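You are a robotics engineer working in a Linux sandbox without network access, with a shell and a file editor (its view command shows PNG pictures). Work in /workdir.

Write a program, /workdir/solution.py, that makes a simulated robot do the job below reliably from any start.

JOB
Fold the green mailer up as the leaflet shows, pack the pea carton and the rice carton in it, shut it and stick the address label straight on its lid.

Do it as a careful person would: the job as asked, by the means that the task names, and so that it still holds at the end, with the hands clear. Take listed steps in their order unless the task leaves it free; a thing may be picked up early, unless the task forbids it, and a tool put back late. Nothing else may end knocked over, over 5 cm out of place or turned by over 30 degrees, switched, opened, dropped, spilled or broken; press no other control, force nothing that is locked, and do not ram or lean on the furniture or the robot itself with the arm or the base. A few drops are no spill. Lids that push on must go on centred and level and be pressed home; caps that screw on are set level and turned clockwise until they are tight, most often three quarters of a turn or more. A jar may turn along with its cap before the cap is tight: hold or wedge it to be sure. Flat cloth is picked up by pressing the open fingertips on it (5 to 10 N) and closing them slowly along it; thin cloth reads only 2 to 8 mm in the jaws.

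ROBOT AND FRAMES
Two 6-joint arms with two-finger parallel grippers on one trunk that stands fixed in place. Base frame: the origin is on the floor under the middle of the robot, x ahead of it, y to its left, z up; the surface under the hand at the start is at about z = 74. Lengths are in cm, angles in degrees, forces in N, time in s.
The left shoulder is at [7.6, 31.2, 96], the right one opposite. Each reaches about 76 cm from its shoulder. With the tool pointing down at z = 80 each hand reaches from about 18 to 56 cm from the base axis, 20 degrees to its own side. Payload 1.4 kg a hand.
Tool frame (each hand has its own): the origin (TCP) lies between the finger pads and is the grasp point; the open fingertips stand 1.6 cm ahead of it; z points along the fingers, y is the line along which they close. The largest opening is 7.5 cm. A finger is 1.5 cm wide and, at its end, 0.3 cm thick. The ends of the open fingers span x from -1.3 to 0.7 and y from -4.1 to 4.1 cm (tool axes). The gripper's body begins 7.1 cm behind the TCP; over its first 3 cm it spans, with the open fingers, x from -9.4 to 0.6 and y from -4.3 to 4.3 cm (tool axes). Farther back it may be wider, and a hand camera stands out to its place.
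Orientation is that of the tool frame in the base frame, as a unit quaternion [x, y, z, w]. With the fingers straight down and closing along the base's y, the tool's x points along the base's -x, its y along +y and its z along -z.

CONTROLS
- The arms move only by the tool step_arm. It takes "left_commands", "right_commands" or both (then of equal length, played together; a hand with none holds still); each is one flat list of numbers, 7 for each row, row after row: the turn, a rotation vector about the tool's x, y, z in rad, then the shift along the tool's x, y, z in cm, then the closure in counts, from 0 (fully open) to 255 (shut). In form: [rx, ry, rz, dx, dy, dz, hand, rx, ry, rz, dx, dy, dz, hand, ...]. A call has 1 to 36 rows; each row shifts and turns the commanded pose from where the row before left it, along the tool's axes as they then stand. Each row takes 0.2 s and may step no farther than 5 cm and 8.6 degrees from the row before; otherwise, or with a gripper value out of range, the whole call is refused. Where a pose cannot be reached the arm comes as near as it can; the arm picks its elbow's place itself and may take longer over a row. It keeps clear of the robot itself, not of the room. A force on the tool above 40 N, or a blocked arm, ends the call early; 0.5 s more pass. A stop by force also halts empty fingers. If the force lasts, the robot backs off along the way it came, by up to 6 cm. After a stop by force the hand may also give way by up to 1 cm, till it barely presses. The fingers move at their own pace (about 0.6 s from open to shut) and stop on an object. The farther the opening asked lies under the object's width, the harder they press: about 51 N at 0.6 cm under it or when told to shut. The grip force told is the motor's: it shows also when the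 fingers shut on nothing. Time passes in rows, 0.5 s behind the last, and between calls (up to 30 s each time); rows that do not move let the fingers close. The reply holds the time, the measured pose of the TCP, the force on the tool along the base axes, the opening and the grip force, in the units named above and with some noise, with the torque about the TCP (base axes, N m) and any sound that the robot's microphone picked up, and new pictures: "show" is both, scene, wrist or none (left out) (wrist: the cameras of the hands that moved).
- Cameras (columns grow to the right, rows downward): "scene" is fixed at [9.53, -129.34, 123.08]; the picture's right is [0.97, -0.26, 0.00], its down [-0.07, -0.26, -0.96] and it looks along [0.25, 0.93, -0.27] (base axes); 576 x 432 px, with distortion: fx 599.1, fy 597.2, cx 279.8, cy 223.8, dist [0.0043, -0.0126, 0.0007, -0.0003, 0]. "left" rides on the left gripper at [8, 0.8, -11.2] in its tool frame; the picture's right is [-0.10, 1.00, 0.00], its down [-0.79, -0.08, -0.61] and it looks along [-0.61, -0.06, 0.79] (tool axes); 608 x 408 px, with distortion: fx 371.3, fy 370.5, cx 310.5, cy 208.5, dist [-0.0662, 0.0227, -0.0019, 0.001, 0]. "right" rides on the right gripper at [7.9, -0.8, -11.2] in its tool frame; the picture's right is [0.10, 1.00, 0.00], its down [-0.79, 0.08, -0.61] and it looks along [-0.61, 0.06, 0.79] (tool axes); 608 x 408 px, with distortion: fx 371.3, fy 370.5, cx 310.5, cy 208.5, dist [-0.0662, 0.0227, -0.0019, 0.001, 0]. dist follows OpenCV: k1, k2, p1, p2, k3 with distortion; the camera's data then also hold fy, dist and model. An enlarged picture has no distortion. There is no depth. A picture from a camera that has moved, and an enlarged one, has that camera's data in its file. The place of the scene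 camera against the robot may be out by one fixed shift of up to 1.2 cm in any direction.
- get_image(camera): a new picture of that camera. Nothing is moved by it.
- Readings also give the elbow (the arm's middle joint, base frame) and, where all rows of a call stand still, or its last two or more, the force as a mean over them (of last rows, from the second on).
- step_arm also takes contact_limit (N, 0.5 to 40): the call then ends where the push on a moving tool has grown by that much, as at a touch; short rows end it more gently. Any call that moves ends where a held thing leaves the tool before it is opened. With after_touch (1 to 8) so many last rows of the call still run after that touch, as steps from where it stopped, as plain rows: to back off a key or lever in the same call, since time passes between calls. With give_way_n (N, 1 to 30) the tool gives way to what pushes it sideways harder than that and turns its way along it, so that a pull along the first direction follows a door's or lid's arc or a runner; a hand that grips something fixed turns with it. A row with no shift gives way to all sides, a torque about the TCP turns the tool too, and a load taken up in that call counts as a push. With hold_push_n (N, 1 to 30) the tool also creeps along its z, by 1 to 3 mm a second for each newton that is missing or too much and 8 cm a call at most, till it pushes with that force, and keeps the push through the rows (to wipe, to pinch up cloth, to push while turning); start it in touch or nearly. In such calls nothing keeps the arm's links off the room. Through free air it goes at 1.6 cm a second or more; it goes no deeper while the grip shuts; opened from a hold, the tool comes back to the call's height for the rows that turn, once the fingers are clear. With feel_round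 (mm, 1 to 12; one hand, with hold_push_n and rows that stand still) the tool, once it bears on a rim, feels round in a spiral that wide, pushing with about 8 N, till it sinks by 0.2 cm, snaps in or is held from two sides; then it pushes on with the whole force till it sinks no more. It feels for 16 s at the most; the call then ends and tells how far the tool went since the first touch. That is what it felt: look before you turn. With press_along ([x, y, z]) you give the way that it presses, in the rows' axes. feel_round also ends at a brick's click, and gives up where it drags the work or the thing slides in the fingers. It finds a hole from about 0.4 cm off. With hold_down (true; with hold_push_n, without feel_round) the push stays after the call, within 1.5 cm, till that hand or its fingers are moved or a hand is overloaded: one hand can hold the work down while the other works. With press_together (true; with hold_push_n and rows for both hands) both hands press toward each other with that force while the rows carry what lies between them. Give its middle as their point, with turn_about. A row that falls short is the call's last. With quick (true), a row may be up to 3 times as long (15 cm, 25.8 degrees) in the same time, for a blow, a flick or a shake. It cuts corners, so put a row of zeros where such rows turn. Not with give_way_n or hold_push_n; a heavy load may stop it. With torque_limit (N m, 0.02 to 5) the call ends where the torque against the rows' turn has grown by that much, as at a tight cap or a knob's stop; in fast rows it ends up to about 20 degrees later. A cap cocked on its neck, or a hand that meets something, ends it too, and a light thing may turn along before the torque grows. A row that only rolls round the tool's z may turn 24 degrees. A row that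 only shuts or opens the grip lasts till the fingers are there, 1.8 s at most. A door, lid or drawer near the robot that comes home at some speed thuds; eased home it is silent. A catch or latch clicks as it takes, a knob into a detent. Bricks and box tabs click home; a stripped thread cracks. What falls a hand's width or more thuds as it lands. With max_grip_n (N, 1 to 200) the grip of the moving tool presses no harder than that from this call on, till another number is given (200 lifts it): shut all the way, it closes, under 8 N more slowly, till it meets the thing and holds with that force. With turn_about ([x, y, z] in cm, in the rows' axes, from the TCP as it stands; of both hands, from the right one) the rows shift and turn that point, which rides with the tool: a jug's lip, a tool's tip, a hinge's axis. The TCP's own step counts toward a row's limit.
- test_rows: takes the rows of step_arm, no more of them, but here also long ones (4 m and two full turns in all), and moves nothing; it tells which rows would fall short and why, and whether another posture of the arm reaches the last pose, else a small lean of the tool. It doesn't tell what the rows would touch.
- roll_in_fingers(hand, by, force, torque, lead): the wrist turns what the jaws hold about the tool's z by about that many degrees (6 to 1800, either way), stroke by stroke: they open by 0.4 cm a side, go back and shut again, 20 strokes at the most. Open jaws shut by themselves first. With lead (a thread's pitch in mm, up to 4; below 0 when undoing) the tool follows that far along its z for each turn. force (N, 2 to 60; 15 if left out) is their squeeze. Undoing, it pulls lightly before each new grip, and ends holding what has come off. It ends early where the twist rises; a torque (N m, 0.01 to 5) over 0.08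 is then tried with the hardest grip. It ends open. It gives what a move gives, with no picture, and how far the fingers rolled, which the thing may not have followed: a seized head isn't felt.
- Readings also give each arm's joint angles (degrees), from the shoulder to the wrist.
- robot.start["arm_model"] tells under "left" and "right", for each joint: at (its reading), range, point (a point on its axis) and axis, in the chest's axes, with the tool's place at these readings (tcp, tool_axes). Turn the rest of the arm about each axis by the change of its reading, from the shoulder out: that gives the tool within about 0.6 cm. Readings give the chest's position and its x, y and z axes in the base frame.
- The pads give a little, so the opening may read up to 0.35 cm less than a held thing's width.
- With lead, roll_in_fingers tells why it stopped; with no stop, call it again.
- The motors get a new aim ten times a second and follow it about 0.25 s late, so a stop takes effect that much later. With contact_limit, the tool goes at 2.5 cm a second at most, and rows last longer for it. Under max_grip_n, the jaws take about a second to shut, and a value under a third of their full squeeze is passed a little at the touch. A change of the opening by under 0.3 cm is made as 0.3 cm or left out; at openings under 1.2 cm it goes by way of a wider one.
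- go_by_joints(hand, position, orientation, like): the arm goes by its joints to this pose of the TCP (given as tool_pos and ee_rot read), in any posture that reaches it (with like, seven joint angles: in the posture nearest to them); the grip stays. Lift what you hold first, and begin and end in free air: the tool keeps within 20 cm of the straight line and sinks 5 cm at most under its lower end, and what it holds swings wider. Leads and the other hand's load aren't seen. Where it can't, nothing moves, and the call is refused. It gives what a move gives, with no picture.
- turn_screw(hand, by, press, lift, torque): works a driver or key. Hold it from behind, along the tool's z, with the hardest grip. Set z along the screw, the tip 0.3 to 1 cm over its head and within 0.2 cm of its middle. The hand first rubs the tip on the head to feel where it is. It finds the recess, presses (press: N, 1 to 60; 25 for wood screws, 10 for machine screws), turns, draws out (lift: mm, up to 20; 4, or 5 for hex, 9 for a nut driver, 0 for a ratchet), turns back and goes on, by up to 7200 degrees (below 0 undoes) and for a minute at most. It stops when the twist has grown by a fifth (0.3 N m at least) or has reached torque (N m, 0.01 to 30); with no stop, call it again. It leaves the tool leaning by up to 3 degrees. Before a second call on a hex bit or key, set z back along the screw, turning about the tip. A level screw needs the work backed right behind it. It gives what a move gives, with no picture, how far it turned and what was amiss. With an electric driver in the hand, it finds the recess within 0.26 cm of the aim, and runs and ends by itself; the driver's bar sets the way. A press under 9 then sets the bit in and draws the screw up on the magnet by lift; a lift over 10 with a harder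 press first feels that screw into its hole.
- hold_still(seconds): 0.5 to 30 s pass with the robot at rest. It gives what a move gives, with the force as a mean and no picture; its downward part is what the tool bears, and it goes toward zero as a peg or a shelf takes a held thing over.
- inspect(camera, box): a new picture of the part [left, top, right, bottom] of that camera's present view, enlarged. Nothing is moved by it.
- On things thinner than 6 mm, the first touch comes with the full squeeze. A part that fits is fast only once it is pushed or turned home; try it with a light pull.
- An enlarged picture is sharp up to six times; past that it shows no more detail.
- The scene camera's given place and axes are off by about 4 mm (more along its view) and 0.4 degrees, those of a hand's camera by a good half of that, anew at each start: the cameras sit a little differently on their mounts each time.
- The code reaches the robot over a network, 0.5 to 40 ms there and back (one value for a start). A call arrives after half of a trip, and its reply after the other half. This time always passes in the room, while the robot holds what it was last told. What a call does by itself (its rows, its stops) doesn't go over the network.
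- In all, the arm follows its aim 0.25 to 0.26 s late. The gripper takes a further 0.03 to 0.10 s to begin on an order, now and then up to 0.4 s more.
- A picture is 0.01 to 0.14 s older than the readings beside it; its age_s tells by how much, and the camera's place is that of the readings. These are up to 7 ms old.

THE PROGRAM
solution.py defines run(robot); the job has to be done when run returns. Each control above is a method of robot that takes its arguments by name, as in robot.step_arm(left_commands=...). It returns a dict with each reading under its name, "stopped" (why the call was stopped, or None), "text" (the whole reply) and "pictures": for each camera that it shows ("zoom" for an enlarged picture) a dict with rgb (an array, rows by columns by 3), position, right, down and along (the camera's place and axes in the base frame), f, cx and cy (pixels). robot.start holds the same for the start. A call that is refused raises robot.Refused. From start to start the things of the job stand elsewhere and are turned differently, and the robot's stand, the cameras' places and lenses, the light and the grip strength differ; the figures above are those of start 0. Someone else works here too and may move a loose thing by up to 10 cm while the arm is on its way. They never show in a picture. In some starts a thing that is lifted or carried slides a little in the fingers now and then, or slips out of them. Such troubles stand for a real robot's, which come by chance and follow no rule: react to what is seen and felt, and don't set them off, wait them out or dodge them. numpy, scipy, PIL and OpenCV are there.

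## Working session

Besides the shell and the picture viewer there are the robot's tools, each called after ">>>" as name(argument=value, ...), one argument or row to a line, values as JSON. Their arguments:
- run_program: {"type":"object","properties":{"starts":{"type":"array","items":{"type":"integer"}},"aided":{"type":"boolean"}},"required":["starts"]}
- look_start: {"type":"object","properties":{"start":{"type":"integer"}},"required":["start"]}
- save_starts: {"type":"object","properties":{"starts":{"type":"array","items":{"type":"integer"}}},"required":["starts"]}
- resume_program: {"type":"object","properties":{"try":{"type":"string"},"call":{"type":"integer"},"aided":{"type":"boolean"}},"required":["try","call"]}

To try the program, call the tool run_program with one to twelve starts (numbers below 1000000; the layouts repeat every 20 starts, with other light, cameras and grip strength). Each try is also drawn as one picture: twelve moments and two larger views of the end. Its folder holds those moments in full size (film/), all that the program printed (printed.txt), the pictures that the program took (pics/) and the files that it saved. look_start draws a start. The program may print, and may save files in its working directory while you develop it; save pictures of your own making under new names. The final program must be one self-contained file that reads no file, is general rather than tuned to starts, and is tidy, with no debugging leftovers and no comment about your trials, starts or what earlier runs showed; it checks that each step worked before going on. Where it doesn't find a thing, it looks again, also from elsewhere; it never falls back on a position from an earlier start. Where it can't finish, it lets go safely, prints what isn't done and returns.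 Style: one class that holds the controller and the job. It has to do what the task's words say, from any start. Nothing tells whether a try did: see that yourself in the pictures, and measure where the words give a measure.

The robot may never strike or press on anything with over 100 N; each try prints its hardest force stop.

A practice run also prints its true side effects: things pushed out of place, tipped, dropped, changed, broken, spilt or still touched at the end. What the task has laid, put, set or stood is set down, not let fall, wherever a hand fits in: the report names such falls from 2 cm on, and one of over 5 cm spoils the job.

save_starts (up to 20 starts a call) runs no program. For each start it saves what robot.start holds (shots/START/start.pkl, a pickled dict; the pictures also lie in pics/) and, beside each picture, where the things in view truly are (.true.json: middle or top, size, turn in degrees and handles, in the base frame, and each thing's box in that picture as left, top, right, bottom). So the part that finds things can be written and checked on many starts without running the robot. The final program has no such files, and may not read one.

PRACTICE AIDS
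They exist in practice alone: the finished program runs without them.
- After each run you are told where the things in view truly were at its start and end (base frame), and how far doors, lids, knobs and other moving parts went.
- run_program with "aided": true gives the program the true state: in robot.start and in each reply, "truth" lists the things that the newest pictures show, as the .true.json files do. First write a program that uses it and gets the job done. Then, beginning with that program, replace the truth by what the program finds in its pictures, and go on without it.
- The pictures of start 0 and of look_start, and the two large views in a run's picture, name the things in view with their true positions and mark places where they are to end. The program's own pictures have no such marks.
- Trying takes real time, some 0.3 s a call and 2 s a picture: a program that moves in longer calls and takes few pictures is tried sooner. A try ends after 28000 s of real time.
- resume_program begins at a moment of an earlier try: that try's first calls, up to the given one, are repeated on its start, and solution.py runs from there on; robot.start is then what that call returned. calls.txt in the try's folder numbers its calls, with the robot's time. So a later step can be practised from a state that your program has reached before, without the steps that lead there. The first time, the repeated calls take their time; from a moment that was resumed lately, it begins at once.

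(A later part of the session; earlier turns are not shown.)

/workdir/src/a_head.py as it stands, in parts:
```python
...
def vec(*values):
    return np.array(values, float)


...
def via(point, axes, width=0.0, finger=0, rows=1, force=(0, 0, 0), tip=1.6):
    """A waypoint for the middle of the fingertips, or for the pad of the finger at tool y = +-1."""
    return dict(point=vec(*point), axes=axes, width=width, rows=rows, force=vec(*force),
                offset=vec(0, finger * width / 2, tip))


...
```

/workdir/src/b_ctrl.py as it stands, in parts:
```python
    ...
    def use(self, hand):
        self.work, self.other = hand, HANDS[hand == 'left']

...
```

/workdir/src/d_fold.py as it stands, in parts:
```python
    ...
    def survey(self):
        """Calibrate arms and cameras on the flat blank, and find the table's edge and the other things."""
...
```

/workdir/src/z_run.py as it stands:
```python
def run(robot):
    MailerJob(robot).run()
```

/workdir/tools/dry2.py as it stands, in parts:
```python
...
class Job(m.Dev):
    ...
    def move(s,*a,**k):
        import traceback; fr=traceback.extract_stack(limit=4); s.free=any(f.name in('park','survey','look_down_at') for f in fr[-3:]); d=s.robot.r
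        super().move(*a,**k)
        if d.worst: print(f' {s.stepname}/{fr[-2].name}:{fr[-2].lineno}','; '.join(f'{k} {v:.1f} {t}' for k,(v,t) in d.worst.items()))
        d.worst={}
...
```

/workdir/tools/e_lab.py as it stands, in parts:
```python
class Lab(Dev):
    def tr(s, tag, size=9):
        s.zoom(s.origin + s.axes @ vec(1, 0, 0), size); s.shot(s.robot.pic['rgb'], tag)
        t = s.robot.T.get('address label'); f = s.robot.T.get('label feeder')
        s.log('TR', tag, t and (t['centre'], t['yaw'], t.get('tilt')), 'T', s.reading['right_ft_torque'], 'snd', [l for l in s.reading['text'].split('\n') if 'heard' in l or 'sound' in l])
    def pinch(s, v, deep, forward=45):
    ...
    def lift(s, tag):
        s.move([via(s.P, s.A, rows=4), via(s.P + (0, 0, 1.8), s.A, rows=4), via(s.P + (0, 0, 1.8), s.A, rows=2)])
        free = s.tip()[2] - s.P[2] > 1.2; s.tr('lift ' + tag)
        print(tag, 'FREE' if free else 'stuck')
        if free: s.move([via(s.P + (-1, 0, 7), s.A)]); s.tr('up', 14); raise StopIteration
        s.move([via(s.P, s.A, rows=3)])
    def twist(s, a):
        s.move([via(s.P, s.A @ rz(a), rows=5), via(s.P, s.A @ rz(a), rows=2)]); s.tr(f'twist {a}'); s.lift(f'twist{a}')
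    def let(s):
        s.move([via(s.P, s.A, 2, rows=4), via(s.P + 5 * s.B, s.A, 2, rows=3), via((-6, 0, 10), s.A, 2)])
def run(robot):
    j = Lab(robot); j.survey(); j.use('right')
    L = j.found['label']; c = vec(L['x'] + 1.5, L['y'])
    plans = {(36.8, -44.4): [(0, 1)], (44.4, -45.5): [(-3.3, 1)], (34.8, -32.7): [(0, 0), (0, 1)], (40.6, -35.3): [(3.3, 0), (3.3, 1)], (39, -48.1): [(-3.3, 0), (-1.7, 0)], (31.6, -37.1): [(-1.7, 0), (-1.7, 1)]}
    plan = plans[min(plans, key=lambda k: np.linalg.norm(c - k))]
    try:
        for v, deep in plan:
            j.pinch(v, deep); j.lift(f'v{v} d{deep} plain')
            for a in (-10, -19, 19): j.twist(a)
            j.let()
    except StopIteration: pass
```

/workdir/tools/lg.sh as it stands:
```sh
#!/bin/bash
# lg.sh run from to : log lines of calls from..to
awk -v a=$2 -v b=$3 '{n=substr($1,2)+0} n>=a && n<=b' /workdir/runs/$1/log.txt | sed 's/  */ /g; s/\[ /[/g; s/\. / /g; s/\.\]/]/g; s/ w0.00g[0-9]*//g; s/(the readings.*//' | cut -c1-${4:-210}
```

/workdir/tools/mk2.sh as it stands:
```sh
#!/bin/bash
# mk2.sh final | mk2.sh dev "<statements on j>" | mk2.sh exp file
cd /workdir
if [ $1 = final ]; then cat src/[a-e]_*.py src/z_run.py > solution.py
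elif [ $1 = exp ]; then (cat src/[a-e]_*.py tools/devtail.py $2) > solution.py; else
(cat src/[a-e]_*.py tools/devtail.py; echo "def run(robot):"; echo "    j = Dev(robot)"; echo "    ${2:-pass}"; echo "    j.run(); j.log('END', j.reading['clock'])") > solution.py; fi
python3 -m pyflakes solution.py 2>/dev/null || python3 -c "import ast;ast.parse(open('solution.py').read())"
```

>>> run_program(
  starts=[100,103,106,110,115,118],
  aided=true,
)

```text
start 100: the program ran to its end; ended at 58 s after 55 calls; force stops 0; side effects: parcel label is still touched; picture: runs/078_start100/film.png
truly, at the start (base frame, cm): green mailer middle [42.0, -0.3, 74.1], turned -75.0 degrees; pea carton middle [38.1, 30.7, 76.3], turned -78.0 degrees; green mailer inside top [42.4, -0.2, 74.3], turned -75.0 degrees; rice carton middle [49.0, 32.3, 76.3], turned -85.0 degrees; address label middle [36.8, -44.4, 82.4], turned -67.0 degrees; green mailer right front ear middle [36.9, -14.8, 74.1], turned to -0.0 degrees (shut 90.0, open 0.0); green mailer front wall middle [33.5, -2.6, 74.1], turned to 0.0 degrees (shut 90.0, open 0.0); green mailer left front ear middle [30.3, 9.7, 74.1], turned to -0.0 degrees (shut 90.0, open 0.0); green mailer left inner wall middle [37.0, 18.0, 74.1], turned to 0.0 degrees (shut 90.0, open 0.0); green mailer left wall top middle [37.8, 15.2, 74.1], turned to 0.0 degrees (shut 90.0, open 0.0); green mailer left outer wall middle [38.6, 12.3, 74.1], turned to 0.0 degrees (shut 90.0, open 0.0); green mailer right outer wall middle [45.4, -12.8, 74.1], turned to 0.0 degrees (shut 90.0, open 0.0); green mailer right wall top middle [46.2, -15.7, 74.1], turned to 0.0 degrees (shut 90.0, open 0.0); green mailer right inner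 wall middle [46.9, -18.5, 74.1], turned to 0.0 degrees (shut 90.0, open 0.0); green mailer left back ear middle [47.0, 14.3, 74.1], turned to 0.0 degrees (shut 90.0, open 0.0); parcel goods board middle [43.6, 31.5, 75.9], turned -81.0 degrees
truly, at the end (base frame, cm): green mailer middle [42.0, -0.3, 74.1], turned -75.0 degrees; pea carton middle [38.1, 30.7, 76.3], turned -78.0 degrees; green mailer inside top [42.4, -0.2, 74.3], turned -75.0 degrees; rice carton middle [49.0, 32.3, 76.3], turned -85.0 degrees; address label middle [36.2, -44.7, 90.1], turned -67.0 degrees; label feeder middle [40.3, -42.7, 78.6], turned -65.0 degrees; parcel label board middle [44.7, -41.0, 75.9], turned -67.0 degrees; parcel goods board middle [43.6, 31.5, 75.9], turned -81.0 degrees; green mailer left inner wall middle [37.0, 18.0, 74.1], turned to 0.0 degrees (shut 90.0, open 0.0); green mailer left wall top middle [37.8, 15.2, 74.1], turned to 0.0 degrees (shut 90.0, open 0.0); green mailer left outer wall middle [38.6, 12.3, 74.1], turned to 0.0 degrees (shut 90.0, open 0.0); green mailer left back ear middle [47.0, 14.3, 74.1], turned to 0.0 degrees (shut 90.0, open 0.0); green mailer left front ear middle [30.3, 9.7, 74.1], turned to -0.0 degrees (shut 90.0, open 0.0); green mailer right inner wall middle [46.9, -18.5, 74.1], turned to 0.0 degrees (shut 90.0, open 0.0); green mailer left lid wing middle [56.1, 15.1, 74.1], turned to 0.0 degrees (shut 90.0, open 0.0); green mailer right front ear middle [36.9, -14.8, 74.1], turned to -0.0 degrees (shut 90.0, open 0.0)
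truly, parts that move: green mailer right front ear turns from 90 (shut) to 0 (open) degrees: -0 at the start, -0 to -0 on the way, -0 at the end; green mailer front wall turns from 90 (shut) to 0 (open) degrees: 0 at the start, 0 to 0 on the way, 0 at the end; green mailer left front ear turns from 90 (shut) to 0 (open) degrees: -0 at the start, -0 to -0 on the way, -0 at the end; green mailer left inner wall turns from 90 (shut) to 0 (open) degrees: 0 at the start, 0 to 0 on the way, 0 at the end; green mailer left wall top turns from 90 (shut) to 0 (open) degrees: 0 at the start, 0 to 0 on the way, 0 at the end; green mailer left outer wall turns from 90 (shut) to 0 (open) degrees: 0 at the start, 0 to 0 on the way, 0 at the end; green mailer right outer wall turns from 90 (shut) to 0 (open) degrees: 0 at the start, 0 to 0 on the way, 0 at the end; green mailer right wall top turns from 90 (shut) to 0 (open) degrees: 0 at the start, 0 to 0 on the way, 0 at the end
v0 d1 plain stuck
twist-10 stuck
twist-19 FREE

start 103: the program ran to its end; ended at 52 s after 50 calls; force stops 0; side effects: parcel label is still touched; picture: runs/078_start103/film.png
truly, at the start (base frame, cm): green mailer middle [42.6, -6.7, 74.1], turned -88.0 degrees; pea carton middle [46.2, 39.7, 76.3], turned -172.0 degrees; green mailer inside top [43.0, -6.6, 74.3], turned -88.0 degrees; rice carton middle [47.1, 28.8, 76.3], turned -179.0 degrees; address label middle [44.4, -45.5, 82.4], turned -83.0 degrees; green mailer left front ear middle [33.4, 5.7, 74.1], turned to -0.0 degrees (shut 90.0, open 0.0); green mailer left inner wall middle [41.8, 12.2, 74.1], turned to 0.0 degrees (shut 90.0, open 0.0); green mailer left wall top middle [41.9, 9.3, 74.1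], turned to 0.0 degrees (shut 90.0, open 0.0); green mailer left outer wall middle [42.1, 6.3, 74.1], turned to 0.0 degrees (shut 90.0, open 0.0); green mailer front wall middle [33.8, -7.0, 74.1], turned to 0.0 degrees (shut 90.0, open 0.0); green mailer left back ear middle [50.7, 6.4, 74.1], turned to 0.0 degrees (shut 90.0, open 0.0); label feeder middle [48.0, -45.0, 78.6], turned -83.0 degrees; parcel goods board middle [46.7, 34.2, 75.9], turned -175.0 degrees; green mailer back wall middle [51.4, -6.3, 74.1], turned to -0.0 degrees (shut 90.0, open 0.0); green mailer left lid wing middle [59.8, 5.2, 74.1], turned to 0.0 degrees (shut 90.0, open 0.0); green mailer right inner wall middle [43.3, -25.6, 74.1], turned to 0.0 degrees (shut 90.0, open 0.0)
truly, at the end (base frame, cm): green mailer middle [42.6, -6.7, 74.1], turned -88.0 degrees; pea carton middle [46.2, 39.7, 76.3], turned -172.0 degrees; green mailer inside top [43.0, -6.6, 74.3], turned -88.0 degrees; rice carton middle [47.1, 28.8, 76.3], turned -179.0 degrees; address label middle [42.7, -46.0, 87.8], turned -79.0 degrees; label feeder middle [48.1, -45.0, 78.6], turned -83.0 degrees; parcel label board middle [52.9, -44.4, 75.9], turned -83.0 degrees; parcel goods board middle [46.7, 34.2, 75.9], turned -175.0 degrees; green mailer right inner wall middle [43.3, -25.6, 74.1], turned to 0.0 degrees (shut 90.0, open 0.0); green mailer right wall top middle [43.2, -22.6, 74.1], turned to 0.0 degrees (shut 90.0, open 0.0); green mailer right outer wall middle [43.1, -19.7, 74.1], turned to 0.0 degrees (shut 90.0, open 0.0); green mailer right front ear middle [34.4, -19.7, 74.1], turned to -0.0 degrees (shut 90.0, open 0.0); green mailer left inner wall middle [41.8, 12.2, 74.1], turned to 0.0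 degrees (shut 90.0, open 0.0); green mailer right back ear middle [51.7, -19.0, 74.1], turned to 0.0 degrees (shut 90.0, open 0.0); green mailer left wall top middle [41.9, 9.3, 74.1], turned to 0.0 degrees (shut 90.0, open 0.0); green mailer left outer wall middle [42.1, 6.3, 74.1], turned to 0.0 degrees (shut 90.0, open 0.0)
truly, parts that move: green mailer left front ear turns from 90 (shut) to 0 (open) degrees: -0 at the start, -0 to -0 on the way, -0 at the end; green mailer left inner wall turns from 90 (shut) to 0 (open) degrees: 0 at the start, 0 to 0 on the way, 0 at the end; green mailer left wall top turns from 90 (shut) to 0 (open) degrees: 0 at the start, 0 to 0 on the way, 0 at the end; green mailer left outer wall turns from 90 (shut) to 0 (open) degrees: 0 at the start, 0 to 0 on the way, 0 at the end; green mailer front wall turns from 90 (shut) to 0 (open) degrees: 0 at the start, 0 to 0 on the way, 0 at the end; green mailer left back ear turns from 90 (shut) to 0 (open) degrees: 0 at the start, 0 to 0 on the way, 0 at the end; green mailer back wall turns from 90 (shut) to 0 (open) degrees: -0 at the start, -0 to -0 on the way, -0 at the end; green mailer left lid wing turns from 90 (shut) to 0 (open) degrees: 0 at the start, 0 to 0 on the way, 0 at the end
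v-3.3 d1 plain stuck
twist-10 FREE

start 106: the program ran to its end; ended at 60 s after 55 calls; force stops 0; side effects: parcel label is still touched; picture: runs/078_start106/film.png
truly, at the start (base frame, cm): green mailer middle [38.0, 4.1, 74.1], turned -94.0 degrees; pea carton middle [44.1, 50.2, 76.3], turned -154.0 degrees; green mailer inside top [38.4, 4.1, 74.3], turned -94.0 degrees; rice carton middle [48.4, 40.1, 76.3], turned -161.0 degrees; address label middle [34.8, -32.7, 82.4], turned -98.0 degrees; label feeder middle [38.5, -33.3, 78.6], turned -98.0 degrees; green mailer left front ear middle [30.3, 17.4, 74.1], turned to -0.0 degrees (shut 90.0, open 0.0); green mailer left inner wall middle [39.4, 23.0, 74.1], turned to 0.0 degrees (shut 90.0, open 0.0); green mailer left wall top middle [39.2, 20.0, 74.1], turned to 0.0 degrees (shut 90.0, open 0.0); green mailer left outer wall middle [39.0, 17.1, 74.1], turned to 0.0 degrees (shut 90.0, open 0.0); parcel label board middle [43.3, -34.0, 75.9], turned -98.0 degrees; green mailer left back ear middle [47.6, 16.1, 74.1], turned to 0.0 degrees (shut 90.0, open 0.0); green mailer front wall middle [29.2, 4.8, 74.1], turned to 0.0 degrees (shut 90.0, open 0.0); parcel goods board middle [46.3, 45.1, 75.9], turned -157.0 degrees; green mailer back wall middle [46.8, 3.4, 74.1], turned to -0.0 degrees (shut 90.0, open 0.0); green mailer left lid wing middle [56.4, 13.8, 74.1], turned to 0.0 degrees (shut 90.0, open 0.0)
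truly, at the end (base frame, cm): green mailer middle [38.0, 4.1, 74.1], turned -94.0 degrees; pea carton middle [44.1, 50.2, 76.3], turned -154.0 degrees; green mailer inside top [38.4, 4.1, 74.3], turned -94.0 degrees; rice carton middle [48.4, 40.1, 76.3], turned -161.0 degrees; address label middle [34.3, -32.8, 90.1], turned -98.0 degrees; label feeder middle [38.1, -33.1, 78.6], turned -96.0 degrees; parcel label board middle [42.8, -34.1, 75.9], turned -99.0 degrees; parcel goods board middle [46.3, 45.1, 75.9], turned -157.0 degrees; green mailer right inner wall middle [36.5, -14.8, 74.1], turned to 0.0 degrees (shut 90.0, open 0.0); green mailer right wall top middle [36.8, -11.8, 74.1], turned to 0.0 degrees (shut 90.0, open 0.0); green mailer left inner wall middle [39.4, 23.0, 74.1], turned to 0.0 degrees (shut 90.0, open 0.0); green mailer right outer wall middle [37.0, -8.9, 74.1], turned to 0.0 degrees (shut 90.0, open 0.0); green mailer right front ear middle [28.4, -7.9, 74.1], turned to -0.0 degrees (shut 90.0, open 0.0); green mailer left wall top middle [39.2, 20.0, 74.1], turned to 0.0 degrees (shut 90.0, open 0.0); green mailer left outer wall middle [39.0, 17.1, 74.1], turned to 0.0 degrees (shut 90.0, open 0.0); green mailer left back ear middle [47.6, 16.1, 74.1], turned to 0.0 degrees (shut 90.0, open 0.0)
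truly, parts that move: green mailer left front ear turns from 90 (shut) to 0 (open) degrees: -0 at the start, -0 to -0 on the way, -0 at the end; green mailer left inner wall turns from 90 (shut) to 0 (open) degrees: 0 at the start, 0 to 0 on the way, 0 at the end; green mailer left wall top turns from 90 (shut) to 0 (open) degrees: 0 at the start, 0 to 0 on the way, 0 at the end; green mailer left outer wall turns from 90 (shut) to 0 (open) degrees: 0 at the start, 0 to 0 on the way, 0 at the end; green mailer left back ear turns from 90 (shut) to 0 (open) degrees: 0 at the start, 0 to 0 on the way, 0 at the end; green mailer front wall turns from 90 (shut) to 0 (open) degrees: 0 at the start, 0 to 0 on the way, 0 at the end; green mailer back wall turns from 90 (shut) to 0 (open) degrees: -0 at the start, -0 to -0 on the way, -0 at the end; green mailer left lid wing turns from 90 (shut) to 0 (open) degrees: 0 at the start, 0 to 0 on the way, 0 at the end
v0 d0 plain stuck
twist-10 stuck
twist-19 FREE

start 110: the program ran to its end; ended at 62 s after 60 calls; force stops 0; side effects: parcel label is still touched; picture: runs/078_start110/film.png
truly, at the start (base frame, cm): green mailer middle [40.4, -1.9, 74.1], turned -114.0 degrees; pea carton middle [37.6, 34.1, 76.3], turned -84.0 degrees; green mailer inside top [40.8, -2.1, 74.3], turned -114.0 degrees; rice carton middle [48.6, 34.7, 76.3], turned -91.0 degrees; address label middle [40.6, -35.3, 82.4], turned -80.0 degrees; green mailer right front ear middle [27.4, -10.1, 74.1], turned to -0.0 degrees (shut 90.0, open 0.0); green mailer right outer wall middle [35.2, -13.9, 74.1], turned to 0.0 degrees (shut 90.0, open 0.0); green mailer right wall top middle [34.0, -16.6, 74.1],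 turned to 0.0 degrees (shut 90.0, open 0.0); green mailer right inner wall middle [32.9, -19.3, 74.1], turned to 0.0 degrees (shut 90.0, open 0.0); green mailer front wall middle [32.4, 1.6, 74.1], turned to 0.0 degrees (shut 90.0, open 0.0); green mailer right back ear middle [43.3, -17.1, 74.1], turned to 0.0 degrees (shut 90.0, open 0.0); green mailer back wall middle [48.5, -5.5, 74.1], turned to -0.0 degrees (shut 90.0, open 0.0); green mailer left front ear middle [37.5, 13.2, 74.1], turned to -0.0 degrees (shut 90.0, open 0.0); green mailer right lid wing middle [52.2, -19.2, 74.1], turned to 0.0 degrees (shut 90.0, open 0.0); green mailer left outer wall middle [45.6, 10.0, 74.1], turned to 0.0 degrees (shut 90.0, open 0.0); green mailer lid middle [56.4, -8.9, 74.1], turned to -0.0 degrees (shut 90.0, open 0.0)
truly, at the end (base frame, cm): green mailer middle [40.4, -1.9, 74.1], turned -114.0 degrees; pea carton middle [37.6, 34.1, 76.3], turned -84.0 degrees; rice carton middle [48.6, 34.7, 76.3], turned -91.0 degrees; address label middle [40.1, -35.4, 90.1], turned -78.0 degrees; label feeder middle [44.3, -34.6, 78.6], turned -79.0 degrees; parcel label board middle [48.9, -33.9, 75.9], turned -80.0 degrees; green mailer right inner wall middle [32.9, -19.3, 74.1], turned to 0.0 degrees (shut 90.0, open 0.0); green mailer right wall top middle [34.0, -16.6, 74.1], turned to 0.0 degrees (shut 90.0, open 0.0); green mailer right back ear middle [43.3, -17.1, 74.1], turned to 0.0 degrees (shut 90.0, open 0.0); parcel goods board middle [43.1, 34.4, 75.9], turned -87.0 degrees; green mailer right outer wall middle [35.2, -13.9, 74.1], turned to 0.0 degrees (shut 90.0, open 0.0); green mailer right lid wing middle [52.2, -19.2, 74.1], turned to 0.0 degrees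 (shut 90.0, open 0.0); green mailer right front ear middle [27.4, -10.1, 74.1], turned to -0.0 degrees (shut 90.0, open 0.0); green mailer left front ear middle [37.5, 13.2, 74.1], turned to -0.0 degrees (shut 90.0, open 0.0); green mailer left inner wall middle [48.0, 15.4, 74.1], turned to 0.0 degrees (shut 90.0, open 0.0); green mailer left wall top middle [46.8, 12.7, 74.1], turned to 0.0 degrees (shut 90.0, open 0.0)
truly, parts that move: green mailer right front ear turns from 90 (shut) to 0 (open) degrees: -0 at the start, -0 to -0 on the way, -0 at the end; green mailer right outer wall turns from 90 (shut) to 0 (open) degrees: 0 at the start, 0 to 0 on the way, 0 at the end; green mailer right wall top turns from 90 (shut) to 0 (open) degrees: 0 at the start, 0 to 0 on the way, 0 at the end; green mailer right inner wall turns from 90 (shut) to 0 (open) degrees: 0 at the start, 0 to 0 on the way, 0 at the end; green mailer front wall turns from 90 (shut) to 0 (open) degrees: 0 at the start, 0 to 0 on the way, 0 at the end; green mailer right back ear turns from 90 (shut) to 0 (open) degrees: 0 at the start, 0 to 0 on the way, 0 at the end; green mailer back wall turns from 90 (shut) to 0 (open) degrees: -0 at the start, -0 to -0 on the way, -0 at the end; green mailer left front ear turns from 90 (shut) to 0 (open) degrees: -0 at the start, -0 to -0 on the way, -0 at the end
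v3.3 d0 plain stuck
twist-10 stuck
twist-19 stuck
twist19 FREE

start 115: the program ran to its end; ended at 51 s after 50 calls; force stops 0; side effects: parcel label is still touched; picture: runs/078_start115/film.png
truly, at the start (base frame, cm): green mailer middle [37.7, -6.8, 74.1], turned -95.0 degrees; pea carton middle [41.6, 26.0, 76.3], turned -85.0 degrees; green mailer inside top [38.1, -6.9, 74.3], turned -95.0 degrees; rice carton middle [52.6, 26.4, 76.3], turned -92.0 degrees; address label middle [39.0, -48.0, 82.4], turned -83.0 degrees; green mailer left front ear middle [30.3, 6.7, 74.1], turned to -0.0 degrees (shut 90.0, open 0.0); green mailer right front ear middle [27.9, -18.6, 74.1], turned to -0.0 degrees (shut 90.0, open 0.0); green mailer front wall middle [29.0, -6.0, 74.1], turned to 0.0 degrees (shut 90.0, open 0.0); green mailer right outer wall middle [36.5, -19.8, 74.1], turned to 0.0 degrees (shut 90.0, open 0.0); green mailer right wall top middle [36.2, -22.7, 74.1], turned to 0.0 degrees (shut 90.0, open 0.0); green mailer left outer wall middle [38.9, 6.1, 74.1], turned to 0.0 degrees (shut 90.0, open 0.0); green mailer left wall top middle [39.2, 9.1, 74.1], turned to 0.0 degrees (shut 90.0, open 0.0); green mailer right inner wall middle [35.9, -25.7, 74.1], turned to 0.0 degrees (shut 90.0, open 0.0); green mailer left inner wall middle [39.5, 12.0, 74.1], turned to 0.0 degrees (shut 90.0, open 0.0); green mailer right back ear middle [45.1, -20.3, 74.1], turned to 0.0 degrees (shut 90.0, open 0.0); green mailer back wall middle [46.5, -7.7, 74.1], turned to -0.0 degrees (shut 90.0, open 0.0)
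truly, at the end (base frame, cm): green mailer middle [37.7, -6.8, 74.1], turned -95.0 degrees; pea carton middle [41.6, 26.0, 76.3], turned -85.0 degrees; rice carton middle [52.6, 26.4, 76.3], turned -92.0 degrees; address label middle [37.3, -48.4, 87.9], turned -80.0 degrees; label feeder middle [42.7, -47.6, 78.6], turned -83.0 degrees; parcel label board middle [47.5, -47.0, 75.9], turned -83.0 degrees; parcel goods board middle [47.1, 26.2, 75.9], turned -88.0 degrees; green mailer left inner wall middle [39.5, 12.0, 74.1], turned to 0.0 degrees (shut 90.0, open 0.0); green mailer left wall top middle [39.2, 9.1, 74.1], turned to 0.0 degrees (shut 90.0, open 0.0); green mailer left outer wall middle [38.9, 6.1, 74.1], turned to 0.0 degrees (shut 90.0, open 0.0); green mailer left front ear middle [30.3, 6.7, 74.1], turned to -0.0 degrees (shut 90.0, open 0.0); green mailer right inner wall middle [35.9, -25.7, 74.1], turned to 0.0 degrees (shut 90.0, open 0.0); green mailer left back ear middle [47.6, 5.0, 74.1], turned to 0.0 degrees (shut 90.0, open 0.0); green mailer right wall top middle [36.2, -22.7, 74.1], turned to 0.0 degrees (shut 90.0, open 0.0); green mailer right outer wall middle [36.5, -19.8, 74.1], turned to 0.0 degrees (shut 90.0, open 0.0); green mailer left lid wing middle [56.3, 2.6, 74.1], turned to 0.0 degrees (shut 90.0, open 0.0)
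truly, parts that move: green mailer left front ear turns from 90 (shut) to 0 (open) degrees: -0 at the start, -0 to -0 on the way, -0 at the end; green mailer right front ear turns from 90 (shut) to 0 (open) degrees: -0 at the start, -0 to -0 on the way, -0 at the end; green mailer front wall turns from 90 (shut) to 0 (open) degrees: 0 at the start, 0 to 0 on the way, 0 at the end; green mailer right outer wall turns from 90 (shut) to 0 (open) degrees: 0 at the start, 0 to 0 on the way, 0 at the end; green mailer right wall top turns from 90 (shut) to 0 (open) degrees: 0 at the start, 0 to 0 on the way, 0 at the end; green mailer left outer wall turns from 90 (shut) to 0 (open) degrees: 0 at the start, 0 to 0 on the way, 0 at the end; green mailer left wall top turns from 90 (shut) to 0 (open) degrees: 0 at the start, 0 to 0 on the way, 0 at the end; green mailer right inner wall turns from 90 (shut) to 0 (open) degrees: 0 at the start, 0 to 0 on the way, 0 at the end
v-3.3 d0 plain stuck
twist-10 FREE

start 118: the program ran to its end; ended at 58 s after 52 calls; force stops 0; side effects: parcel label is still touched; picture: runs/078_start118/film.png
truly, at the start (base frame, cm): green mailer middle [36.2, 0.7, 74.1], turned -134.0 degrees; pea carton middle [40.9, 46.4, 76.3], turned 170.0 degrees; green mailer inside top [36.5, 0.5, 74.3], turned -134.0 degrees; rice carton middle [38.4, 35.7, 76.3], turned 163.0 degrees; address label middle [31.6, -37.1, 82.4], turned -79.0 degrees; label feeder middle [35.2, -36.4, 78.6], turned -79.0 degrees; green mailer left front ear middle [38.9, 15.9, 74.1], turned to -0.0 degrees (shut 90.0, open 0.0); parcel label board middle [40.1, -35.4, 75.9], turned -79.0 degrees; green mailer front wall middle [29.9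, 6.9, 74.1], turned to 0.0 degrees (shut 90.0, open 0.0); green mailer left outer wall middle [45.3, 10.1, 74.1], turned to 0.0 degrees (shut 90.0, open 0.0); green mailer left wall top middle [47.4, 12.2, 74.1], turned to 0.0 degrees (shut 90.0, open 0.0); green mailer left inner wall middle [49.4, 14.3, 74.1], turned to 0.0 degrees (shut 90.0, open 0.0); parcel goods board middle [39.6, 41.1, 75.9], turned 167.0 degrees; green mailer right lid wing middle [41.1, -19.5, 74.1], turned to 0.0 degrees (shut 90.0, open 0.0); green mailer left back ear middle [51.3, 3.8, 74.1], turned to 0.0 degrees (shut 90.0, open 0.0); green mailer right front ear middle [21.1, -2.3, 74.1], turned to -0.0 degrees (shut 90.0, open 0.0)
truly, at the end (base frame, cm): green mailer middle [36.2, 0.7, 74.1], turned -134.0 degrees; pea carton middle [40.9, 46.4, 76.3], turned 170.0 degrees; green mailer inside top [36.5, 0.5, 74.3], turned -134.0 degrees; rice carton middle [38.4, 35.7, 76.3], turned 163.0 degrees; address label middle [30.5, -37.6, 90.1], turned -79.0 degrees; label feeder middle [35.2, -36.4, 78.6], turned -78.0 degrees; parcel label board middle [40.0, -35.5, 75.9], turned -79.0 degrees; parcel goods board middle [39.6, 41.1, 75.9], turned 167.0 degrees; green mailer right lid wing middle [41.1, -19.5, 74.1], turned to 0.0 degrees (shut 90.0, open 0.0); green mailer right back ear middle [33.6, -14.4, 74.1], turned to 0.0 degrees (shut 90.0, open 0.0); green mailer right inner wall middle [23.0, -12.8, 74.1], turned to 0.0 degrees (shut 90.0, open 0.0); green mailer left front ear middle [38.9, 15.9, 74.1], turned to -0.0 degrees (shut 90.0, open 0.0); green mailer right wall top middle [25.1, -10.7, 74.1], turned to 0.0 degrees (shut 90.0, open 0.0); green mailer right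 outer wall middle [27.2, -8.6, 74.1], turned to 0.0 degrees (shut 90.0, open 0.0); green mailer left inner wall middle [49.4, 14.3, 74.1], turned to 0.0 degrees (shut 90.0, open 0.0); green mailer left wall top middle [47.4, 12.2, 74.1], turned to 0.0 degrees (shut 90.0, open 0.0)
truly, parts that move: green mailer left front ear turns from 90 (shut) to 0 (open) degrees: -0 at the start, -0 to -0 on the way, -0 at the end; green mailer front wall turns from 90 (shut) to 0 (open) degrees: 0 at the start, 0 to 0 on the way, 0 at the end; green mailer left outer wall turns from 90 (shut) to 0 (open) degrees: 0 at the start, 0 to 0 on the way, 0 at the end; green mailer left wall top turns from 90 (shut) to 0 (open) degrees: 0 at the start, 0 to 0 on the way, 0 at the end; green mailer left inner wall turns from 90 (shut) to 0 (open) degrees: 0 at the start, 0 to 0 on the way, 0 at the end; green mailer right lid wing turns from 90 (shut) to 0 (open) degrees: 0 at the start, 0 to 0 on the way, 0 at the end; green mailer left back ear turns from 90 (shut) to 0 (open) degrees: 0 at the start, 0 to 0 on the way, 0 at the end; green mailer right front ear turns from 90 (shut) to 0 (open) degrees: -0 at the start, -0 to -0 on the way, -0 at the end
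v-1.7 d0 plain stuck
twist-10 FREE
```

```bash
cd /workdir; for s in 100 103 106 110 115 118; do echo == $s; tools/lg.sh 078_start$s 38 99 150 | grep -v "look_down\|THING"; done
```

```text
== 100
[39] pinch R[0.2 -0.4 0.7] d[0.4 -0.4 0.5] F[-3 -1 5] w0.50g0 a2
[40] pinch R[-0.1 -0.7 1 ] d[-0.1 -0.3 0.1] F[-2 3 0] w0.03g51 a1
[41] TR pinch 0 1 ([36.8, -44.2, 83.5], -67.0, 0) T [-0.05, -0.04, -0.15] snd []
[42] lift R[-0.2 -0.8 1 ] d[-0.1 -0.1 -1.7] F[1 2 -8] w0.03g51 a1
[43] TR lift v0 d1 plain ([36.8, -44.2, 83.5], -67.0, 0) T [0.21, 0.09, -0.2] snd []
[44] lift R[-0.2 -0.8 1 ] d[-0.1 -0.1 0 ] F[0 -1 2] w0.03g51 a1
[45] twist R[-0.1 -0.7 0.9] d[-0 0 -0.1] F[1 -4 -1] w0.09g51 a5
[46] TR twist -10 ([36.8, -44.2, 83.5], -67.0, 0) T [0.68, 0.47, -0.32] snd []
[47] lift R[-0.2 -0.9 1 ] d[-0.1 -0.2 -1.7] F[0 3 -8] w0.03g51 a1
[48] TR lift twist-10 ([36.8, -44.2, 83.5], -67.0, 0) T [0.13, 0.0, -0.08] snd []
[49] lift R[-0.2 -0.8 1 ] d[-0.1 -0.1 -0 ] F[-1 -2 3] w0.03g51 a1
[50] twist R[-0.1 -0.6 1 ] d[0 0.1 0 ] F[0 -6 -4] w0.19g51 a8
[51] TR twist -19 ([36.9, -44.0, 83.6], -65.0, 1) T [0.68, 0.48, -0.62] snd []
[52] lift R[0.1 -0.9 2.8] d[0.1 -0.2 -0 ] F[0 0 -1] w0.03g51 a0
[53] TR lift twist-19 ([37.2, -44.3, 84.9], -67.0, 13) T [0.04, -0.06, 0.02] snd []
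[54] lift R[-0.9 -0.9 8 ] d[0.2 -0.1 0 ] F[0 4 -2] w0.03g51 a0
[55] TR up ([36.2, -44.7, 90.1], -67.0, 13) T [0.01, -0.06, -0.04] snd []
== 103
[39] pinch R[-0.6 -3.3 0.3] d[-0.4 0 0.1] F[-8 4 4] w0.49g47 a2
[40] pinch R[-0.7 -3.3 0.7] d[0 -0 0.3] F[0 -1 0] a1
[41] TR pinch -3.3 1 ([44.4, -45.4, 83.4], -83.0, 0) T [-0.22, -0.08, -0.13] snd []
[42] lift R[-0.7 -3.4 0.9] d[-0.1 -0.1 -1.6] F[1 3 -6] a1
[43] TR lift v-3.3 d1 plain ([44.4, -45.4, 83.5], -83.0, 0) T [-0.08, -0.11, -0.42] snd []
[44] lift R[-0.8 -3.4 0.7] d[-0.1 -0.1 -0 ] F[-2 0 4] a0
[45] twist R[-0.7 -3.2 0.9] d[-0 0.1 0.1] F[-1 1 1] a4
[46] TR twist -10 ([44.4, -45.4, 83.5], -83.0, 0) T [-0.02, -0.01, -0.82] snd []
[47] lift R[-0.8 -3.1 2.3] d[-0.1 0.2 -0.3] F[0 -1 -2] a1
[48] TR lift twist-10 ([44.4, -45.3, 84.2], -83.0, 24) T [-0.02, -0.05, 0.39] snd []
[49] lift R[-1.6 -3.5 7.8] d[0.1 -0.2 0.1] F[1 -1 -2] a1
[50] TR up ([42.7, -46.0, 87.8], -79.0, 53) T [0.01, 0.01, -0.04] snd []
== 106
[39] pinch R[-1 -0.1 0.5] d[-0.1 -0.1 -0.3] F[0 1 1] w0.61g0 a0
[40] pinch R[-0.8 0 0.8] d[0.1 0.1 0.3] F[0 1 2] w0.03g51 a2
[41] TR pinch 0 0 ([35.2, -32.8, 83.4], -98.0, 0) T [-0.29, 0.02, -0.28] snd []
[42] lift R[-1.6 -0.2 1 ] d[-0.7 -0.3 -1.6] F[4 1 -10] w0.03g51 a5
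[43] TR lift v0 d0 plain ([34.4, -32.9, 83.6], -99.0, 0) T [0.15, -0.05, -0.11] snd []
[44] lift R[-1.5 0.1 0.9] d[-0.7 0 0.1] F[-10 -6 12] w0.03g51 a1
[45] twist R[-1.6 0.1 0.8] d[-0.7 0 0 ] F[-4 -6 -2] w0.03g52 a8
[46] TR twist -10 ([34.6, -32.8, 83.5], -99.0, 0) T [0.91, 0.01, -0.54] snd []
[47] lift R[-1.7 -0.2 1 ] d[-0.9 -0.2 -1.6] F[3 1 -12] w0.03g51 a5
[48] TR lift twist-10 ([34.3, -32.8, 83.6], -99.0, 0) T [0.35, -0.04, 0.11] snd []
[49] lift R[-1.6 0.2 0.8] d[-0.7 0.1 0 ] F[-10 -6 11] w0.03g51 a2
[50] twist R[-1.4 0.4 0.9] d[-0.6 0.3 0.1] F[-1 0 -3] w0.17g51 a9
[51] TR twist -19 ([34.8, -32.4, 83.7], -96.0, 2) T [1.09, -0.01, -0.66] snd []
[52] lift R[-0.6 -0.2 2.8] d[0.2 -0.2 0.2] F[0 1 -2] w0.03g51 a0
[53] TR lift twist-19 ([35.4, -33.0, 85.0], -98.0, 8) T [0.0, 0.02, -0.03] snd []
[54] lift R[-1.7 -0 7.9] d[0.2 -0.1 0.1] F[0 2 -2] w0.03g51 a1
[55] TR up ([34.3, -32.8, 90.1], -98.0, 8) T [-0.04, 0.0, -0.12] snd []
== 110
[39] pinch R[-1 3.4 0.4] d[-0.1 0.1 -0.5] F[-1 0 2] w0.61g0 a1
[40] pinch R[-0.8 3.3 0.7] d[0.2 -0.1 0.3] F[1 0 3] w0.03g57 a1
[41] TR pinch 3.3 0 ([41.0, -35.3, 83.4], -80.0, 0) T [-0.07, -0.04, -0.04] snd []
[42] lift R[-0.9 3.2 0.8] d[-0.1 -0.1 -1.7] F[7 -1 -12] w0.03g56 a3
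[43] TR lift v3.3 d0 plain ([40.9, -35.4, 83.5], -80.0, 0) T [0.47, 0.08, 0.03] snd []
[44] lift R[-0.9 3.4 0.7] d[-0.1 0.1 0 ] F[-3 2 5] w0.03g56 a1
[45] twist R[-0.9 3.4 0.7] d[-0.2 0.1 -0 ] F[0 -1 -2] w0.05g57 a7
[46] TR twist -10 ([40.9, -35.4, 83.5], -80.0, 0) T [0.89, 0.27, -0.44] snd []
[47] lift R[-1 3.2 0.9] d[-0.2 -0.1 -1.6] F[5 -1 -12] w0.03g56 a3
[48] TR lift twist-10 ([40.8, -35.4, 83.5], -80.0, 0) T [0.33, 0.02, 0.16] snd []
[49] lift R[-1 3.2 0.7] d[-0.3 -0.1 0 ] F[-3 1 5] w0.03g56 a1
[50] twist R[-1.1 3.4 0.7] d[-0.3 0.1 0 ] F[3 -1 -4] w0.12g57 a10
[51] TR twist -19 ([40.8, -35.2, 83.7], -78.0, 2) T [1.05, 0.39, -0.95] snd []
[52] lift R[-1 3 0.8] d[-0.2 -0.3 -1.7] F[4 -1 -12] w0.03g56 a3
[53] TR lift twist-19 ([41.0, -35.5, 83.5], -78.0, 0) T [0.33, 0.01, 0.51] snd []
[54] lift R[-1 3.1 0.7] d[-0.2 -0.2 0 ] F[-5 1 4] w0.03g56 a1
[55] twist R[-0.1 3 1.7] d[0.7 -0.3 1 ] F[0 2 6] w0.03g56 a5
[56] TR twist 19 ([40.9, -35.5, 84.2], -88.0, 11) T [-0.21, -0.03, 0.06] snd []
[57] lift R[-0.6 3.3 2.6] d[0.1 -0 0.2] F[0 1 -2] w0.03g56 a1
[58] TR lift twist19 ([41.2, -35.2, 85.0], -78.0, 10) T [0.04, -0.08, -0.01] snd []
[59] lift R[-1.7 3.2 7.7] d[0.1 -0.2 0 ] F[0 0 -3] w0.03g56 a1
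[60] TR up ([40.1, -35.4, 90.1], -78.0, 11) T [-0.05, -0.05, 0.01] snd []
== 115
[39] pinch R[-0.7 -3.4 0.8] d[0.1 -0.1 -0.1] F[0 0 0] w0.62g0 a1
[40] pinch R[-0.7 -3.3 0.8] d[0 0.1 -0 ] F[-1 2 1] w0.01g50 a0
[41] TR pinch -3.3 0 ([39.0, -48.0, 83.5], -83.0, 0) T [0.0, -0.02, -0.04] snd []
[42] lift R[-0.8 -3.4 1 ] d[-0.1 -0.1 -1.6] F[2 -3 -8] w0.01g50 a1
[43] TR lift v-3.3 d0 plain ([39.0, -48.0, 83.5], -83.0, 0) T [-0.25, -0.12, -0.49] snd []
[44] lift R[-0.7 -3.2 0.8] d[-0 0.1 0 ] F[-2 3 2] w0.01g50 a0
[45] twist R[-0.7 -3.2 0.9] d[0 0.1 0.1] F[0 2 -2] w0.01g50 a4
[46] TR twist -10 ([39.0, -47.9, 83.5], -82.0, 0) T [0.08, 0.11, -0.55] snd []
[47] lift R[-0.7 -3.2 2.6] d[0 0.1 0 ] F[1 -1 -2] w0.01g50 a0
[48] TR lift twist-10 ([39.1, -47.9, 84.4], -84.0, 18) T [-0.02, 0.02, 0.02] snd []
[49] lift R[-1.6 -3.3 8 ] d[0.1 -0 0.2] F[0 1 -3] w0.01g50 a0
[50] TR up ([37.3, -48.4, 87.9], -80.0, 53) T [0.01, -0.04, -0.01] snd []
== 118
[39] pinch R[-5.6 0.1 2 ] d[-0.1 0.1 -0 ] F[-2 0 2] w4.00g0 a0
[41] pinch R[-0.8 -1.9 0.7] d[0.1 -0.2 -0.1] F[-1 2 2] w0.61g0 a1
[42] pinch R[-0.7 -1.9 0.8] d[0 -0.1 0 ] F[0 3 0] w0.02g55 a0
[43] TR pinch -1.7 0 ([31.6, -37.0, 83.5], -79.0, 0) T [-0.08, 0.04, 0.12] snd []
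[44] lift R[-0.8 -2 0.9] d[-0 -0.1 -1.7] F[4 0 -10] w0.02g55 a2
[45] TR lift v-1.7 d0 plain ([31.6, -37.1, 83.5], -78.0, 0) T [-0.04, -0.06, -0.34] snd []
[46] lift R[-0.8 -2 0.8] d[-0.1 -0.1 -0 ] F[0 2 4] w0.02g55 a1
[47] twist R[-0.8 -1.9 0.8] d[-0.1 0 0 ] F[1 -1 -3] w0.02g55 a4
[48] TR twist -10 ([31.6, -37.0, 83.5], -78.0, 0) T [0.26, 0.17, -0.57] snd []
[49] lift R[-0.6 -2.1 2.7] d[0.2 -0.2 0.1] F[0 -1 -2] w0.02g56 a1
[50] TR lift twist-10 ([31.7, -37.2, 85.0], -80.0, 27) T [0.01, -0.03, -0.03] snd []
[51] lift R[-1.7 -2.1 7.8] d[0 -0.2 0.1] F[0 0 -2] w0.02g55 a0
[52] TR up ([30.5, -37.6, 90.1], -79.0, 27) T [0.02, -0.09, -0.06] snd []
```

View /workdir/runs/078_start110/sheet0.jpg

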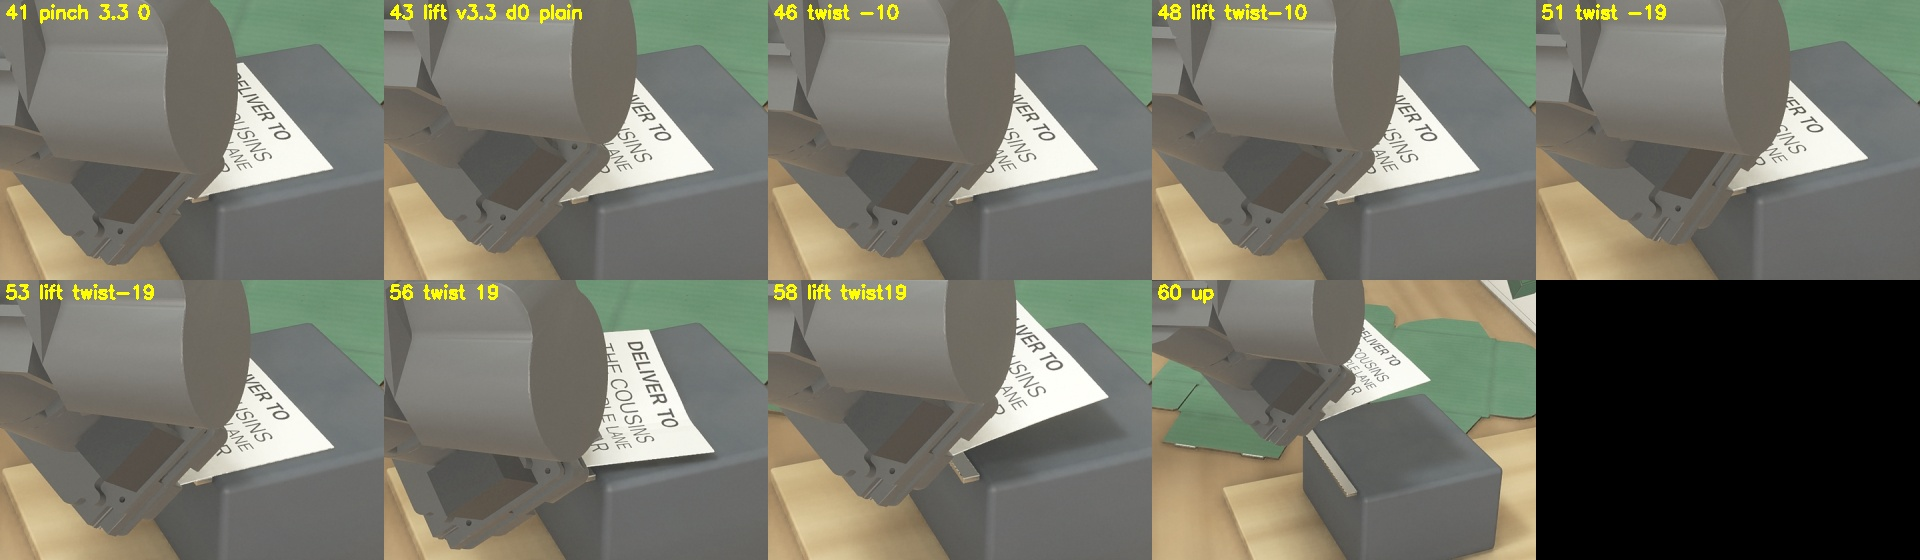

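```bash
cd /workdir; python3 - <<'E'
s=open('tools/e_lab.py').read()
s=s[:s.index('def run(robot)')]+'''def run(robot):
    j = Lab(robot); j.survey(); j.use('right')
    L = j.found['label']; c = vec(L['x'] + 1.5, L['y'])
    plans = {(39.5, -47.9): vec(0, 0, -1), (34.8, -32.7): vec(0, 0, -1), (40.6, -35.3): vec(-0.5, 0, -1)}
    way = plans[min(plans, key=lambda k: np.linalg.norm(c - k))]
    try:
        j.pinch(0, 0)
        for F in (3, 6, 9, 13, 18):
            j.move([via(j.P, j.A, rows=4, force=F * way), via(j.P, j.A, rows=3, force=F * way)]); j.tr(f'down {F}'); j.lift(f'down{F}')
        for a in (-10, -19, 19): j.twist(a)
        j.let()
    except StopIteration: pass
'''
open('tools/e_lab.py','w').write(s)
E
tools/mk2.sh exp tools/e_lab.py
```

```text
(no output)
```

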